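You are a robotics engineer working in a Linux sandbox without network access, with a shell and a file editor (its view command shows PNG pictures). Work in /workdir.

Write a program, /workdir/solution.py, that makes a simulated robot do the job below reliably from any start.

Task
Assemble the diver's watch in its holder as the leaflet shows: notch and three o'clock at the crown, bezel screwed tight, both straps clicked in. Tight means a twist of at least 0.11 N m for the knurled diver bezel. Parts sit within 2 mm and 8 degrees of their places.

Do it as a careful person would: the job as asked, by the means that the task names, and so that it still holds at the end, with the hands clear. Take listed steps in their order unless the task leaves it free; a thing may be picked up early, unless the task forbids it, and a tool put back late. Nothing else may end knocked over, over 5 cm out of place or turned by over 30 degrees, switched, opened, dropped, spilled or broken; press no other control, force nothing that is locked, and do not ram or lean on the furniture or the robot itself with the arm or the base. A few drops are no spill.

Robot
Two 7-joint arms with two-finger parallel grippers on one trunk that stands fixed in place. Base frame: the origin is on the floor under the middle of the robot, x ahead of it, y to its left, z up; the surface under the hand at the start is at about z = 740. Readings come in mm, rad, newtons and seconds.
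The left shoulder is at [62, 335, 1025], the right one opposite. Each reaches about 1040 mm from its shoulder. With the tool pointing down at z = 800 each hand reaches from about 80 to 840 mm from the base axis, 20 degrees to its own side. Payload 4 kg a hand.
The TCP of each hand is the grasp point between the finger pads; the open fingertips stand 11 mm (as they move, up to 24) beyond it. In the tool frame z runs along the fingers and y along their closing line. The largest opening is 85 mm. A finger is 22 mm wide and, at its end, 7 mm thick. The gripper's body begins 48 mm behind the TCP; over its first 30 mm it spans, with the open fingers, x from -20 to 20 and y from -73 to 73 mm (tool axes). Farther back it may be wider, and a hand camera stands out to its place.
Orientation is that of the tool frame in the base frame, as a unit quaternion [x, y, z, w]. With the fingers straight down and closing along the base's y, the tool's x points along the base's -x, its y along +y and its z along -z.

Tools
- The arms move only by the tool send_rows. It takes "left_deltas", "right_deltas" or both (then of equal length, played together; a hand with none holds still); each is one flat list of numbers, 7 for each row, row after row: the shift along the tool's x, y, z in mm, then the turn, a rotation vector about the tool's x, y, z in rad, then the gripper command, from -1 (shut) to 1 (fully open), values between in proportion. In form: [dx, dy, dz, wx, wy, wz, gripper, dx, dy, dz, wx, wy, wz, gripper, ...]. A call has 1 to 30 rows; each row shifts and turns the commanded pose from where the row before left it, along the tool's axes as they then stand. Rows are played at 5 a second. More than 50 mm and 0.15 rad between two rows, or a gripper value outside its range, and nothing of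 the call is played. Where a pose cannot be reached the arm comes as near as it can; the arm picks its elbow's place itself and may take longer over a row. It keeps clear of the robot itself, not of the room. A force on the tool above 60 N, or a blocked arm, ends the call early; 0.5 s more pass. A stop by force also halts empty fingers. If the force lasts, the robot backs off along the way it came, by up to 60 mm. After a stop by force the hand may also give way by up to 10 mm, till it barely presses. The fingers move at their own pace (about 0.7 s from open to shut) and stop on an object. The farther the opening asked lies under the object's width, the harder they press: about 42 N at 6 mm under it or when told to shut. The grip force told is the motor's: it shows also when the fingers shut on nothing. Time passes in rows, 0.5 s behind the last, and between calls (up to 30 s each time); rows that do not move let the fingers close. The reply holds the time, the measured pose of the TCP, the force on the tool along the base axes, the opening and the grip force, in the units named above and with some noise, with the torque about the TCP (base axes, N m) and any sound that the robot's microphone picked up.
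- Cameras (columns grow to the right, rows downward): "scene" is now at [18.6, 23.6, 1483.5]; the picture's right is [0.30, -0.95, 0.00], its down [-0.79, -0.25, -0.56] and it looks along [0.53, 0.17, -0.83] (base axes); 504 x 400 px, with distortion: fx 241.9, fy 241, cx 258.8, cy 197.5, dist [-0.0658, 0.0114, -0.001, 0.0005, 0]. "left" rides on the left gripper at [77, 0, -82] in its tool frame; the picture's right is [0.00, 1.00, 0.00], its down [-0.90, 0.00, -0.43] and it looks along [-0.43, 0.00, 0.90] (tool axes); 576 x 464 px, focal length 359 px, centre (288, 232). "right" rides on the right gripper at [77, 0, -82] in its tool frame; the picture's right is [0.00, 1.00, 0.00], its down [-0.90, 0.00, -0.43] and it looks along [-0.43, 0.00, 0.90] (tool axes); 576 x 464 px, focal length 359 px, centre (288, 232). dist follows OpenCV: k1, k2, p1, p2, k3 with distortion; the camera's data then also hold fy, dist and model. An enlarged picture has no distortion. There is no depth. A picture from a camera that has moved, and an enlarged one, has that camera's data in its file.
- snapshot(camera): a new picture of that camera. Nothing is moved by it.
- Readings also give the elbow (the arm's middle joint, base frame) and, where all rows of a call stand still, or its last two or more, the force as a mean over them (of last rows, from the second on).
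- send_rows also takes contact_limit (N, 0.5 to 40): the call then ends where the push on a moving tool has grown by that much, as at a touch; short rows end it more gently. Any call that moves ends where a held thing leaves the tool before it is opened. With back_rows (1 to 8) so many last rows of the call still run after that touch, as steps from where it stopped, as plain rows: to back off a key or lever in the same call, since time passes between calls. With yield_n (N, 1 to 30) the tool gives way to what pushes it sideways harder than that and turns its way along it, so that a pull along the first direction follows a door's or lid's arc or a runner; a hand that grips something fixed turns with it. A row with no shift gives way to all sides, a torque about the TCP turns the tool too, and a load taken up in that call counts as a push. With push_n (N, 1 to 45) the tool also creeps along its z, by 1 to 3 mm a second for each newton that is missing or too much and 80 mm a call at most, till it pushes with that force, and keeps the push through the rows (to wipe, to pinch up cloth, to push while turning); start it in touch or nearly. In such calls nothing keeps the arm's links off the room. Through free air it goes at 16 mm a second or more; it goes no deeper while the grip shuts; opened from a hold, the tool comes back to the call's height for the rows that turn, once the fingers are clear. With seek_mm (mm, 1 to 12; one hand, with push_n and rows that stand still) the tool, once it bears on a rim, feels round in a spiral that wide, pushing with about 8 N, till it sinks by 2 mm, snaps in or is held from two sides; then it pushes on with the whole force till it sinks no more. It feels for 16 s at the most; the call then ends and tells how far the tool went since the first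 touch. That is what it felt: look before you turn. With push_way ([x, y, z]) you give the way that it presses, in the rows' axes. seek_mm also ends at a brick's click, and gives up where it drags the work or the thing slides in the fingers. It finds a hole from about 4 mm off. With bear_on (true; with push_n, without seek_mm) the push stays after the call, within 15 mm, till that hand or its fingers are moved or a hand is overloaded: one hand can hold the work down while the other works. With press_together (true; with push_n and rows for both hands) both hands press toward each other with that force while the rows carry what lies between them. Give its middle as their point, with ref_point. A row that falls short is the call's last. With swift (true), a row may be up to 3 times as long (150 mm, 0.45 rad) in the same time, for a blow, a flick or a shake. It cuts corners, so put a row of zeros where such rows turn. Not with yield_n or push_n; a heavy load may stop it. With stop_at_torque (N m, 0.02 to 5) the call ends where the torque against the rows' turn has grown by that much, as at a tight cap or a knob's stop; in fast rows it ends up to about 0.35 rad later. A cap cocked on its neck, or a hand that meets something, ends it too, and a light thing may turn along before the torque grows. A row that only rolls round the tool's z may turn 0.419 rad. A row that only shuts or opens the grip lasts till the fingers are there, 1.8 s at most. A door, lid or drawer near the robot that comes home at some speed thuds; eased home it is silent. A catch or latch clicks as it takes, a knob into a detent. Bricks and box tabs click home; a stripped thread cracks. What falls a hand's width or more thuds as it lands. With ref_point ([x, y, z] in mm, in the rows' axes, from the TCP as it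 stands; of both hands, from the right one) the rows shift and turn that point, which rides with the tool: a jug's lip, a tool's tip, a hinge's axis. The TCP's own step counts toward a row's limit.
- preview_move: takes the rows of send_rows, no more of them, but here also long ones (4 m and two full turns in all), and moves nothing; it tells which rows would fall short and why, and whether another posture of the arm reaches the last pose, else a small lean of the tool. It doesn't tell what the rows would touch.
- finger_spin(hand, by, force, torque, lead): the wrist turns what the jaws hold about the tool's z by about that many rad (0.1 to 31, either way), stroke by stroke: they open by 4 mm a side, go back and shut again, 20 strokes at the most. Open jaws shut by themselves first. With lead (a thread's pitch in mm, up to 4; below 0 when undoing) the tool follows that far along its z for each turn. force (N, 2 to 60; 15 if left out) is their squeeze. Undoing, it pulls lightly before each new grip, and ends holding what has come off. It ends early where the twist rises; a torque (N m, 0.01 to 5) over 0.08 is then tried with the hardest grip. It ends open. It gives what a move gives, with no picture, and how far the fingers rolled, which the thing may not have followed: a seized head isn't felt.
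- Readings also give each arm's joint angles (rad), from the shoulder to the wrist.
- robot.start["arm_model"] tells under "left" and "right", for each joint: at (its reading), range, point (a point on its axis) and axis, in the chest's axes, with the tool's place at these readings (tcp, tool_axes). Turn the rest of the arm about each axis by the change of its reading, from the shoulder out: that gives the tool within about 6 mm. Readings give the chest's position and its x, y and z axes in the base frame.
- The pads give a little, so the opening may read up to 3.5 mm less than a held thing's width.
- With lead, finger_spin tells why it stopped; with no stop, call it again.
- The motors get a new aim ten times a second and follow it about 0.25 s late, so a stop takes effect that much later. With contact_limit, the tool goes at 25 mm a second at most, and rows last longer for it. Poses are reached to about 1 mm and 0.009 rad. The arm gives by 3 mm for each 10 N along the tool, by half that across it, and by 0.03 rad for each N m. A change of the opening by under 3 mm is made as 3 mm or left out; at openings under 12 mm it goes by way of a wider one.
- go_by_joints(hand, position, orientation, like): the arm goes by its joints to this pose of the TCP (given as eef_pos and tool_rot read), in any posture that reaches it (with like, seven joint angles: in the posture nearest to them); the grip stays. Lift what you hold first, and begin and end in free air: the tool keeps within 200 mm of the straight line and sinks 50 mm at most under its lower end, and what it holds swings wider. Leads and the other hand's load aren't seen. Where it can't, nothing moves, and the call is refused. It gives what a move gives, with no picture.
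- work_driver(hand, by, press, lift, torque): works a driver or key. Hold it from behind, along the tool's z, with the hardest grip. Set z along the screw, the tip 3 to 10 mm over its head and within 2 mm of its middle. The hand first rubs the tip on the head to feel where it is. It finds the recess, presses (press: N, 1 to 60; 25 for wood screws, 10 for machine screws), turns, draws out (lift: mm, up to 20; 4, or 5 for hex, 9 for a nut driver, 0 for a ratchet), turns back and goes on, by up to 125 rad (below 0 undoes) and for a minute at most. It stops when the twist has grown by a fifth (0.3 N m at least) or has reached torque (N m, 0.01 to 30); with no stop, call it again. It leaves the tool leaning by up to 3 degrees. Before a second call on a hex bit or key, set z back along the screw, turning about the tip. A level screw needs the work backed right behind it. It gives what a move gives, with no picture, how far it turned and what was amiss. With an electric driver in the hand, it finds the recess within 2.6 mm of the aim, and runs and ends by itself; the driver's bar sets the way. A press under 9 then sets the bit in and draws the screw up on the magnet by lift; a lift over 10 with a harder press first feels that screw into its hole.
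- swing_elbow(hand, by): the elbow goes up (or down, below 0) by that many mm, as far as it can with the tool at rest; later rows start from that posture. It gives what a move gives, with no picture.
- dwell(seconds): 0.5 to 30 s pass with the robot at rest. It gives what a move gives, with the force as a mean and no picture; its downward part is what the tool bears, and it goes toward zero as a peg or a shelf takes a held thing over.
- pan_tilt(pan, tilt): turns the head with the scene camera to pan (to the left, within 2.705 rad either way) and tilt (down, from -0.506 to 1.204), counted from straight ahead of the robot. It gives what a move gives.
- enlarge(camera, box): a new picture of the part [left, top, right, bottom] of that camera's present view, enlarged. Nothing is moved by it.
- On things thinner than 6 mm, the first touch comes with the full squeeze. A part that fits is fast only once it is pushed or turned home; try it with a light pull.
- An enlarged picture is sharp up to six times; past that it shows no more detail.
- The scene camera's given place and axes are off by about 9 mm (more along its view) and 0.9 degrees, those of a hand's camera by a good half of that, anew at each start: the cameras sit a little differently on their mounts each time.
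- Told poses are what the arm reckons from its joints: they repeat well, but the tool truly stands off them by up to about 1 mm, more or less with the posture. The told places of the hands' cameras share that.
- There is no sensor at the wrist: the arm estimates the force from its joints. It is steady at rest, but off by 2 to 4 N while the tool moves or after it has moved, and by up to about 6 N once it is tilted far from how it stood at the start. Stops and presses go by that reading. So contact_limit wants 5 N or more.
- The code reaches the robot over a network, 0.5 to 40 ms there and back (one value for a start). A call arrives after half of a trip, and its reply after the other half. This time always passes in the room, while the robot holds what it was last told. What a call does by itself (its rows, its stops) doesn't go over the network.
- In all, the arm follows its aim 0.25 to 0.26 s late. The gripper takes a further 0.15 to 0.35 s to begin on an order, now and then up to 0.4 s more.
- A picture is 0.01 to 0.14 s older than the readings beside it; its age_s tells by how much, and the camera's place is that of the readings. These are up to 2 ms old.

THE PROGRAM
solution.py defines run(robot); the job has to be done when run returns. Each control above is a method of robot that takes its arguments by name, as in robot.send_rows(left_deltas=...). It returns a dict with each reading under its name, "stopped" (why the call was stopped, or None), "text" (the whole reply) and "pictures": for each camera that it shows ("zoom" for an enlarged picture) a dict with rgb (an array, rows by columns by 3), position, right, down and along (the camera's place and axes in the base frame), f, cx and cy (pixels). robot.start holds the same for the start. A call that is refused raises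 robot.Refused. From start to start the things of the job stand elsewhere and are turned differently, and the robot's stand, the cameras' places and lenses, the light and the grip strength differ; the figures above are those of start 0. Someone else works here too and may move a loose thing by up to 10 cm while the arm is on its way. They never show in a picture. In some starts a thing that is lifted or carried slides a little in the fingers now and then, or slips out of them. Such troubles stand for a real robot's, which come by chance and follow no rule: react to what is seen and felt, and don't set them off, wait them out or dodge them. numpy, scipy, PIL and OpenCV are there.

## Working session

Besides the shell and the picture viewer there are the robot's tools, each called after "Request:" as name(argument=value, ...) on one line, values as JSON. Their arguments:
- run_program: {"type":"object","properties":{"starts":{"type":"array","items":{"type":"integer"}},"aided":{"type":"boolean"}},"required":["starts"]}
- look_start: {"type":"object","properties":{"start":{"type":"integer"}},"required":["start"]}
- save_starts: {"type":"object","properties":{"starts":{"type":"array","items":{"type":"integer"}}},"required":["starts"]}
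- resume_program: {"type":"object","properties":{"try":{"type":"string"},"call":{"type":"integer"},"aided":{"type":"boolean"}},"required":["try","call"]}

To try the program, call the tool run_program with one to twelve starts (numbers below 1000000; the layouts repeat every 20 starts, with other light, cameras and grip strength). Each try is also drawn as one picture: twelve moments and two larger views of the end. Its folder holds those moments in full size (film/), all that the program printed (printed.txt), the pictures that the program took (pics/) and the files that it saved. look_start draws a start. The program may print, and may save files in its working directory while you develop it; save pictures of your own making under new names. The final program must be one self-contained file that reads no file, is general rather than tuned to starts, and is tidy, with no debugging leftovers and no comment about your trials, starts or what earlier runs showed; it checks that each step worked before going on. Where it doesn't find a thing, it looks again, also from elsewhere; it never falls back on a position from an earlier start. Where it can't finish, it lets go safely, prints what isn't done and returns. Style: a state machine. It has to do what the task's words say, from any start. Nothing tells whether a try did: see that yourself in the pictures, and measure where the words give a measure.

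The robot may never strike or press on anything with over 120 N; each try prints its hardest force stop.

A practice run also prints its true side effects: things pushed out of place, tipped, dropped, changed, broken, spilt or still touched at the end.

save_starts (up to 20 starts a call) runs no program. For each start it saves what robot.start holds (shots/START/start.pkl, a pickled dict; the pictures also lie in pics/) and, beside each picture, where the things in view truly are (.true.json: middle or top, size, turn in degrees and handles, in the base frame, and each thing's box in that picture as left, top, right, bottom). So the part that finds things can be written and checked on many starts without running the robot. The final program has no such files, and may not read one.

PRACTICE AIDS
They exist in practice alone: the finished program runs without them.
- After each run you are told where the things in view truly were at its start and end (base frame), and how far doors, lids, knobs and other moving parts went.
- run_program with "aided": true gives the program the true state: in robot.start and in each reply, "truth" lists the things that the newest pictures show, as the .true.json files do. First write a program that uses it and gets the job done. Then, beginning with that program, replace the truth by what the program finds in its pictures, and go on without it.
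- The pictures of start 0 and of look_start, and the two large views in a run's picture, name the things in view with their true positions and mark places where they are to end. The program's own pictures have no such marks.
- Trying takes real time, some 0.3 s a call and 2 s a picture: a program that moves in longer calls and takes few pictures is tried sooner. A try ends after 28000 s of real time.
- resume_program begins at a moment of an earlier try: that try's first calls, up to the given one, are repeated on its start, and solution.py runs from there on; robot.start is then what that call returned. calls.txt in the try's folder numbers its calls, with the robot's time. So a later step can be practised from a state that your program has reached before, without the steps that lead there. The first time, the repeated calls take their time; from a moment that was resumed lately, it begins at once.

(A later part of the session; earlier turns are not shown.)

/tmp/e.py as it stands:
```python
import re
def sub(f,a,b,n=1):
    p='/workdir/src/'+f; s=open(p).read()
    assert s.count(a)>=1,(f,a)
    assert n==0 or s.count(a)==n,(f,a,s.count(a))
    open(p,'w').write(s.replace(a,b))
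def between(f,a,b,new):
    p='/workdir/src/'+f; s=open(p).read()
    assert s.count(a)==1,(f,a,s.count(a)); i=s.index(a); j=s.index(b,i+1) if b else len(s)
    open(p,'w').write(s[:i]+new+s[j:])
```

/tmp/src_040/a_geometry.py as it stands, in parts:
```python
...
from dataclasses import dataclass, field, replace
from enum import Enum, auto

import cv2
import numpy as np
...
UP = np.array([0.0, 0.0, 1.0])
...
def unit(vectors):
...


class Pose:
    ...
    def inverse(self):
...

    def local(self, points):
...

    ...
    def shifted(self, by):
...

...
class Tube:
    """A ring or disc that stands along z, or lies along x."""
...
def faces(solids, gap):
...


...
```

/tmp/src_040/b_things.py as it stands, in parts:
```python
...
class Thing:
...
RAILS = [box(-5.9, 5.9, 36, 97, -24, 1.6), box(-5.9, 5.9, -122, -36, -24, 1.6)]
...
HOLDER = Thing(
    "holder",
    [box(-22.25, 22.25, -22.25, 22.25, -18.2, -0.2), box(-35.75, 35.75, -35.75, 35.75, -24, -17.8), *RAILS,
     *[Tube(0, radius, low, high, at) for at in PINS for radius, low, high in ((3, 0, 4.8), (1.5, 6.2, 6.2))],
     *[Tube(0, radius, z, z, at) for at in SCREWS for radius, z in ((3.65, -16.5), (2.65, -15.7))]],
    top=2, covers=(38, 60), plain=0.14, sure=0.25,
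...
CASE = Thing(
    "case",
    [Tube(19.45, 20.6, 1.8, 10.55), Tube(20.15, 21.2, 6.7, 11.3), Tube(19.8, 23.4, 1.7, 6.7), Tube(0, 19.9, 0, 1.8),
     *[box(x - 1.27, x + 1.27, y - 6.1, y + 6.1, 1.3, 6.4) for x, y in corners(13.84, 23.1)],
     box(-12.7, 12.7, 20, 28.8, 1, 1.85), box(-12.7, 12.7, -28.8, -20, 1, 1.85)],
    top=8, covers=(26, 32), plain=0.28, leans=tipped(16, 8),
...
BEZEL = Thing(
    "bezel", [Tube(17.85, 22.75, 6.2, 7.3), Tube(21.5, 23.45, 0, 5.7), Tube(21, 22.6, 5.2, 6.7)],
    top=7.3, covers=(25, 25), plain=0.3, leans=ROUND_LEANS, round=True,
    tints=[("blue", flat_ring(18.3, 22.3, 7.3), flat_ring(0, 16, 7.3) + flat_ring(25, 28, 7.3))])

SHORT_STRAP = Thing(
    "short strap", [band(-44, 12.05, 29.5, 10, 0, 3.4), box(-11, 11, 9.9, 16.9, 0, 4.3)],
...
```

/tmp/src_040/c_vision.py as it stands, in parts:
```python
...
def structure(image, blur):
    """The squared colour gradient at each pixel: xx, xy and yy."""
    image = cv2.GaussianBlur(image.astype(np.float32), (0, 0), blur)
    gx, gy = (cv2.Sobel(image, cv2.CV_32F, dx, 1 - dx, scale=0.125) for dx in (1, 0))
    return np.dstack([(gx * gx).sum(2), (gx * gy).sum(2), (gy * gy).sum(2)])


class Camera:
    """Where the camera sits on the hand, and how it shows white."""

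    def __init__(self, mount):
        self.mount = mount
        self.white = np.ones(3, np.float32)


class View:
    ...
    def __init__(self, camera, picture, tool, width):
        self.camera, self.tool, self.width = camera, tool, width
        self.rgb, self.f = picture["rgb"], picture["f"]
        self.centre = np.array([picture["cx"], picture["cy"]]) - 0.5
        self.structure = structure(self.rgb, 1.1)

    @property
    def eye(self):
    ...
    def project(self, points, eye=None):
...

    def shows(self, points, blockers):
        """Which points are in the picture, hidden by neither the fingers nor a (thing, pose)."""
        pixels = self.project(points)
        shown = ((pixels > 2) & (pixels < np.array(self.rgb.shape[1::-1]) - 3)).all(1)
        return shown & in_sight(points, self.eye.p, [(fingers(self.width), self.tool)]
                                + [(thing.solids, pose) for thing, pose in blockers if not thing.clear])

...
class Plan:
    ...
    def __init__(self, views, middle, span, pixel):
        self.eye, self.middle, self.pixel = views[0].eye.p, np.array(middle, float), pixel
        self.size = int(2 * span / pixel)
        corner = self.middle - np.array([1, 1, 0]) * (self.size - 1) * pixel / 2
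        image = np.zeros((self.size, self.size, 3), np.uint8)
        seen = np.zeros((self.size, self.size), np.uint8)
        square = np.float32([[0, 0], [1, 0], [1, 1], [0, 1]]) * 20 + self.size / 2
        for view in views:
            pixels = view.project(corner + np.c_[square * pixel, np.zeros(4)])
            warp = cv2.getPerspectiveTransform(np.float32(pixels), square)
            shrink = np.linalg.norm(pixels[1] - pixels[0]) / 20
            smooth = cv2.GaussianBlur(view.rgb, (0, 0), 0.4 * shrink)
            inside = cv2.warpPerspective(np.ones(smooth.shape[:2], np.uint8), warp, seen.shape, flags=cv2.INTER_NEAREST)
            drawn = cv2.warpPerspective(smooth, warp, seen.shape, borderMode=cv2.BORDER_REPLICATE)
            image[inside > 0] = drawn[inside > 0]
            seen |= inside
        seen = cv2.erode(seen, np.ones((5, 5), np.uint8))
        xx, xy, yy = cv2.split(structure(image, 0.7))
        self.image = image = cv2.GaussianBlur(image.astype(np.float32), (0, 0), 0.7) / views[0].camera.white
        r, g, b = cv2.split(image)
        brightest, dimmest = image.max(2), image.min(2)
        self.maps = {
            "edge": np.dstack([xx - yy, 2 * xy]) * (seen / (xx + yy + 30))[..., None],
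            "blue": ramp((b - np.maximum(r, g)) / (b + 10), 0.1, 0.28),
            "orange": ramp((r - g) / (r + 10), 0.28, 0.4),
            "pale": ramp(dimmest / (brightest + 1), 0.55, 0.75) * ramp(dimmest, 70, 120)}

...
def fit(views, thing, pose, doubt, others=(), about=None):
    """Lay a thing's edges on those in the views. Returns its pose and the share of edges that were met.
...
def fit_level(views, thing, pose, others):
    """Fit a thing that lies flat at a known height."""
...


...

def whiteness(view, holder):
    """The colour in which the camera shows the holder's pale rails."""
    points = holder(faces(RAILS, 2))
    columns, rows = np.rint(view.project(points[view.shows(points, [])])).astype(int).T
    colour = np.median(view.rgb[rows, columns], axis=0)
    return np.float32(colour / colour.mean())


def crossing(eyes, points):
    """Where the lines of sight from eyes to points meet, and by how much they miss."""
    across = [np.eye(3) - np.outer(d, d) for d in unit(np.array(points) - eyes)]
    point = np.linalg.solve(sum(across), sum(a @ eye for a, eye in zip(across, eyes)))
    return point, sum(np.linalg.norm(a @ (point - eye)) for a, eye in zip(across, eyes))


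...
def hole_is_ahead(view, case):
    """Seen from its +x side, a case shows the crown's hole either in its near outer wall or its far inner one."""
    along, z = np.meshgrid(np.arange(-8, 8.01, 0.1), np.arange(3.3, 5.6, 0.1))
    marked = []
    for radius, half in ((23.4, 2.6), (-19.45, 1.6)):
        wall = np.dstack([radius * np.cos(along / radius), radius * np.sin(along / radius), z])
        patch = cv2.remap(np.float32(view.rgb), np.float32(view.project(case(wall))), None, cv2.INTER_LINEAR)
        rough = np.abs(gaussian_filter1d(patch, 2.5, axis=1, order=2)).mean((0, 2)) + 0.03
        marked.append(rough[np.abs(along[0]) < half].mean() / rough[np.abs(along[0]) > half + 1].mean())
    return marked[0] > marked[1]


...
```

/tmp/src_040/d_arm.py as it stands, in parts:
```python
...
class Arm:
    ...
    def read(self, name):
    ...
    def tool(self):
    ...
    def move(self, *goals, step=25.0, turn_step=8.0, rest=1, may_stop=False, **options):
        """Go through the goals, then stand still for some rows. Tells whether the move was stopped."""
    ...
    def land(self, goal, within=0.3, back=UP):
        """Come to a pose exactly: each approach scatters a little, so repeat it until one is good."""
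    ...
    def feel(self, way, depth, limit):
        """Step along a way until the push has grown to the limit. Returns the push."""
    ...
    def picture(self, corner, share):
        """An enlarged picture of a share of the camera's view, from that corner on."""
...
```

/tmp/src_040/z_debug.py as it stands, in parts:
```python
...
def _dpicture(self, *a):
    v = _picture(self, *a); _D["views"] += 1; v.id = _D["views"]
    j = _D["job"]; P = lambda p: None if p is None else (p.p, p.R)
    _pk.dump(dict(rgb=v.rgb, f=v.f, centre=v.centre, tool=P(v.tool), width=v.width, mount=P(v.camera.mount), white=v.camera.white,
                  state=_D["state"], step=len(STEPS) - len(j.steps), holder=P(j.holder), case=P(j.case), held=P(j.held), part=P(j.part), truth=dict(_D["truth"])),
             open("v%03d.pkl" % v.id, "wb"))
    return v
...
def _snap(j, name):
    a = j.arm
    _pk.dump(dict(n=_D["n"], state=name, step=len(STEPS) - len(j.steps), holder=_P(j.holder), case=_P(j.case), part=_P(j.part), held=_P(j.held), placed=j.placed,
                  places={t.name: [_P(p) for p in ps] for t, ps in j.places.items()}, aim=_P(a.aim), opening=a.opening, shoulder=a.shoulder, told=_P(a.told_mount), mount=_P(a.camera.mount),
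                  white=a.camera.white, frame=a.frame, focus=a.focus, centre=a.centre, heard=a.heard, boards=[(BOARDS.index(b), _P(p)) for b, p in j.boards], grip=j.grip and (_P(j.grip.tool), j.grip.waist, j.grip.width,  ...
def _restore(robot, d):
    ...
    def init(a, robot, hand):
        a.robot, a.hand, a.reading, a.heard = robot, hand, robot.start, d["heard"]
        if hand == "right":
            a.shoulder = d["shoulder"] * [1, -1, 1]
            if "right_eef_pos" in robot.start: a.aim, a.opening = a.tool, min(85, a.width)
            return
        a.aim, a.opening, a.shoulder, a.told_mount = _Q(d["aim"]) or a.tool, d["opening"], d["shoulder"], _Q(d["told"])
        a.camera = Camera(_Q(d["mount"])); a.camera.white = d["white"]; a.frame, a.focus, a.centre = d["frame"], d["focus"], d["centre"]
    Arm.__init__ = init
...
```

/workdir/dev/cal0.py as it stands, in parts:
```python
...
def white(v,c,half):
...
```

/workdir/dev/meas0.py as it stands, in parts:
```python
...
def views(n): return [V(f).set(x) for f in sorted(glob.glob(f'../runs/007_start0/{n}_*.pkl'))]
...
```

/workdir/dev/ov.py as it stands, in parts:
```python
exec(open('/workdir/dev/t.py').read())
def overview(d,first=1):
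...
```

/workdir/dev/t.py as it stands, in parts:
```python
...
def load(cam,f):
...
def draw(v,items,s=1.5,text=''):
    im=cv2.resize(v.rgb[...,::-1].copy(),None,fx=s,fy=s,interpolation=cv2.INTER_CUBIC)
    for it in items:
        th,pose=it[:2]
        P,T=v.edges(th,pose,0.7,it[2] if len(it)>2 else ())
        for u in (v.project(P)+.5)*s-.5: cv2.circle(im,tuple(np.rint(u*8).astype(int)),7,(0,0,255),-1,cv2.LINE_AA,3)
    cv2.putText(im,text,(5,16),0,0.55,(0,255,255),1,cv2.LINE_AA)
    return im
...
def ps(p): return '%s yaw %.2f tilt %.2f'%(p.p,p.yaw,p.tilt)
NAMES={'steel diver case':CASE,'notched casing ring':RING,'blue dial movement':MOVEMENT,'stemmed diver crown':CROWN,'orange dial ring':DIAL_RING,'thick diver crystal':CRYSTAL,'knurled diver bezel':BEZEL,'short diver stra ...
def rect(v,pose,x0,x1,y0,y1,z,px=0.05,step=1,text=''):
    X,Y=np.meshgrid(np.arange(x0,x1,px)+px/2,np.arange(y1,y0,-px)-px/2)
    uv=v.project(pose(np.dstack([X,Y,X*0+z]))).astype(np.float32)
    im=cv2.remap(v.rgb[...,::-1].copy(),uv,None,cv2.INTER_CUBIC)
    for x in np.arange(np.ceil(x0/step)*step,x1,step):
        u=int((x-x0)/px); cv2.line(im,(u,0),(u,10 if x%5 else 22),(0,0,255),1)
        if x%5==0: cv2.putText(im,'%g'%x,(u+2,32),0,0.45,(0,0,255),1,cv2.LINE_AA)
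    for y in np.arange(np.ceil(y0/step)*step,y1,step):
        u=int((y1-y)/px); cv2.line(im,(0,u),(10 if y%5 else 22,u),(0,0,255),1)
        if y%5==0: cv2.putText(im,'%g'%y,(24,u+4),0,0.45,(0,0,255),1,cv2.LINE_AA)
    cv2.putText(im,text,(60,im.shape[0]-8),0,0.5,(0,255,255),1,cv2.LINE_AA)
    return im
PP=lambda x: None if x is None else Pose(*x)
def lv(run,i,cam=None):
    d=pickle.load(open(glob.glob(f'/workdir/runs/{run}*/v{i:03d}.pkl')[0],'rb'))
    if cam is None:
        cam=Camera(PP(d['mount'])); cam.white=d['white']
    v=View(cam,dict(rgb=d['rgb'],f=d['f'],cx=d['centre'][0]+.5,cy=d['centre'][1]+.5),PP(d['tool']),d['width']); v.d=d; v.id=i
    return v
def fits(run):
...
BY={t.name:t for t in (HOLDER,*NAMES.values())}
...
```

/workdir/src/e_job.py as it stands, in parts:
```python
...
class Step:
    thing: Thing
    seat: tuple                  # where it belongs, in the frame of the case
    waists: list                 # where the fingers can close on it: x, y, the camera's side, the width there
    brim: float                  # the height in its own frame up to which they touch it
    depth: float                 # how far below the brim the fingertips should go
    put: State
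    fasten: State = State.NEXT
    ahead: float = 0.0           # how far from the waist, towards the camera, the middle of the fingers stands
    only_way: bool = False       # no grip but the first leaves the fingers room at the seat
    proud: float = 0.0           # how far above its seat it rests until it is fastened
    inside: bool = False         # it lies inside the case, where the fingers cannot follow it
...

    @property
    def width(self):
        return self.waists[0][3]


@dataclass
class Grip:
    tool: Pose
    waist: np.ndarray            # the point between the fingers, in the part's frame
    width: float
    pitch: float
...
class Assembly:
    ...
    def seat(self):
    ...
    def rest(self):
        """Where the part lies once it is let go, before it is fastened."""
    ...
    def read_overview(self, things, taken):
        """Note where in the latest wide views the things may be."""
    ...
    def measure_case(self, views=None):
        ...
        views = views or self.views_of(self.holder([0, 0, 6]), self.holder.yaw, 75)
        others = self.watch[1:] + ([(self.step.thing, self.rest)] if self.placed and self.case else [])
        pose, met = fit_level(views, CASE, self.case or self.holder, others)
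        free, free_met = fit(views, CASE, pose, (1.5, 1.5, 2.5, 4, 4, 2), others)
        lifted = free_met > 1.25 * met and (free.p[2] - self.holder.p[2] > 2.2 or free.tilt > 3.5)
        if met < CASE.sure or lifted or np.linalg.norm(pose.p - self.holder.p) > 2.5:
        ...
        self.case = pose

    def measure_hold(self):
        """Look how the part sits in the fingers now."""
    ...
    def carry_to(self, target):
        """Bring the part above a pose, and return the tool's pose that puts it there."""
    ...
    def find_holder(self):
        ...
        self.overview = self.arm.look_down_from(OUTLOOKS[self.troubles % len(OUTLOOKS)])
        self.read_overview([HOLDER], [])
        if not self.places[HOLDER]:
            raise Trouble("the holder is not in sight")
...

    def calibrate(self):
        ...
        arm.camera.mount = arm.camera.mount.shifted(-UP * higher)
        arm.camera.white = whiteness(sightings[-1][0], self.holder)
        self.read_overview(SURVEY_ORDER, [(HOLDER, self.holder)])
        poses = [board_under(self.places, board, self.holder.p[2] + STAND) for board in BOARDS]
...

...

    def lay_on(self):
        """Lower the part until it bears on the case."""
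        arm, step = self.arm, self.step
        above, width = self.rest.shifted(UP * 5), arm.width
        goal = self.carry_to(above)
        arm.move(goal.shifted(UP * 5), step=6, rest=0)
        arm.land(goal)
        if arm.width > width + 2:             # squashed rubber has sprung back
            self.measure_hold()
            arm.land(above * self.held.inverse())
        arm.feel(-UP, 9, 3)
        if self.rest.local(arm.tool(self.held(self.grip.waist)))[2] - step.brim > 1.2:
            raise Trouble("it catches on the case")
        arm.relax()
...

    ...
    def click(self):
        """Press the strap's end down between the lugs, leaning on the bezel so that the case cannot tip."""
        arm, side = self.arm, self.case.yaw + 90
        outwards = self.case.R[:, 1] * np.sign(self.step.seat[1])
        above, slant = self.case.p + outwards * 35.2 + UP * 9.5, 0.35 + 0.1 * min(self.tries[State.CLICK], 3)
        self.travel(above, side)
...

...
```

Request:
save_starts(starts=[60,61,62,63,64,65,66,67,68,69,70,71,72,73,74,75,76,77,78,79])

```text
shots/60: start.pkl, pics/000_scene.true.json, pics/000_right.true.json, pics/000_left.true.json
shots/61: start.pkl, pics/000_scene.true.json, pics/000_right.true.json, pics/000_left.true.json
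shots/62: start.pkl, pics/000_scene.true.json, pics/000_right.true.json, pics/000_left.true.json
shots/63: start.pkl, pics/000_scene.true.json, pics/000_right.true.json, pics/000_left.true.json
shots/64: start.pkl, pics/000_scene.true.json, pics/000_right.true.json, pics/000_left.true.json
shots/65: start.pkl, pics/000_scene.true.json, pics/000_right.true.json, pics/000_left.true.json
shots/66: start.pkl, pics/000_scene.true.json, pics/000_right.true.json, pics/000_left.true.json
shots/67: start.pkl, pics/000_scene.true.json, pics/000_right.true.json, pics/000_left.true.json
shots/68: start.pkl, pics/000_scene.true.json, pics/000_right.true.json, pics/000_left.true.json
shots/69: start.pkl, pics/000_scene.true.json, pics/000_right.true.json, pics/000_left.true.json
shots/70: start.pkl, pics/000_scene.true.json, pics/000_right.true.json, pics/000_left.true.json
shots/71: start.pkl, pics/000_scene.true.json, pics/000_right.true.json, pics/000_left.true.json
shots/72: start.pkl, pics/000_scene.true.json, pics/000_right.true.json, pics/000_left.true.json
shots/73: start.pkl, pics/000_scene.true.json, pics/000_right.true.json, pics/000_left.true.json
shots/74: start.pkl, pics/000_scene.true.json, pics/000_right.true.json, pics/000_left.true.json
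shots/75: start.pkl, pics/000_scene.true.json, pics/000_right.true.json, pics/000_left.true.json
shots/76: start.pkl, pics/000_scene.true.json, pics/000_right.true.json, pics/000_left.true.json
shots/77: start.pkl, pics/000_scene.true.json, pics/000_right.true.json, pics/000_left.true.json
shots/78: start.pkl, pics/000_scene.true.json, pics/000_right.true.json, pics/000_left.true.json
shots/79: start.pkl, pics/000_scene.true.json, pics/000_right.true.json, pics/000_left.true.json
```

Request:
save_starts(starts=[80,81,82,83,84,85,86,87,88,89,90,91,92,93,94,95,96,97,98,99])

```text
shots/80: start.pkl, pics/000_scene.true.json, pics/000_right.true.json, pics/000_left.true.json
shots/81: start.pkl, pics/000_scene.true.json, pics/000_right.true.json, pics/000_left.true.json
shots/82: start.pkl, pics/000_scene.true.json, pics/000_right.true.json, pics/000_left.true.json
shots/83: start.pkl, pics/000_scene.true.json, pics/000_right.true.json, pics/000_left.true.json
shots/84: start.pkl, pics/000_scene.true.json, pics/000_right.true.json, pics/000_left.true.json
shots/85: start.pkl, pics/000_scene.true.json, pics/000_right.true.json, pics/000_left.true.json
shots/86: start.pkl, pics/000_scene.true.json, pics/000_right.true.json, pics/000_left.true.json
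shots/87: start.pkl, pics/000_scene.true.json, pics/000_right.true.json, pics/000_left.true.json
shots/88: start.pkl, pics/000_scene.true.json, pics/000_right.true.json, pics/000_left.true.json
shots/89: start.pkl, pics/000_scene.true.json, pics/000_right.true.json, pics/000_left.true.json
shots/90: start.pkl, pics/000_scene.true.json, pics/000_right.true.json, pics/000_left.true.json
shots/91: start.pkl, pics/000_scene.true.json, pics/000_right.true.json, pics/000_left.true.json
shots/92: start.pkl, pics/000_scene.true.json, pics/000_right.true.json, pics/000_left.true.json
shots/93: start.pkl, pics/000_scene.true.json, pics/000_right.true.json, pics/000_left.true.json
shots/94: start.pkl, pics/000_scene.true.json, pics/000_right.true.json, pics/000_left.true.json
shots/95: start.pkl, pics/000_scene.true.json, pics/000_right.true.json, pics/000_left.true.json
shots/96: start.pkl, pics/000_scene.true.json, pics/000_right.true.json, pics/000_left.true.json
shots/97: start.pkl, pics/000_scene.true.json, pics/000_right.true.json, pics/000_left.true.json
shots/98: start.pkl, pics/000_scene.true.json, pics/000_right.true.json, pics/000_left.true.json
shots/99: start.pkl, pics/000_scene.true.json, pics/000_right.true.json, pics/000_left.true.json
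```

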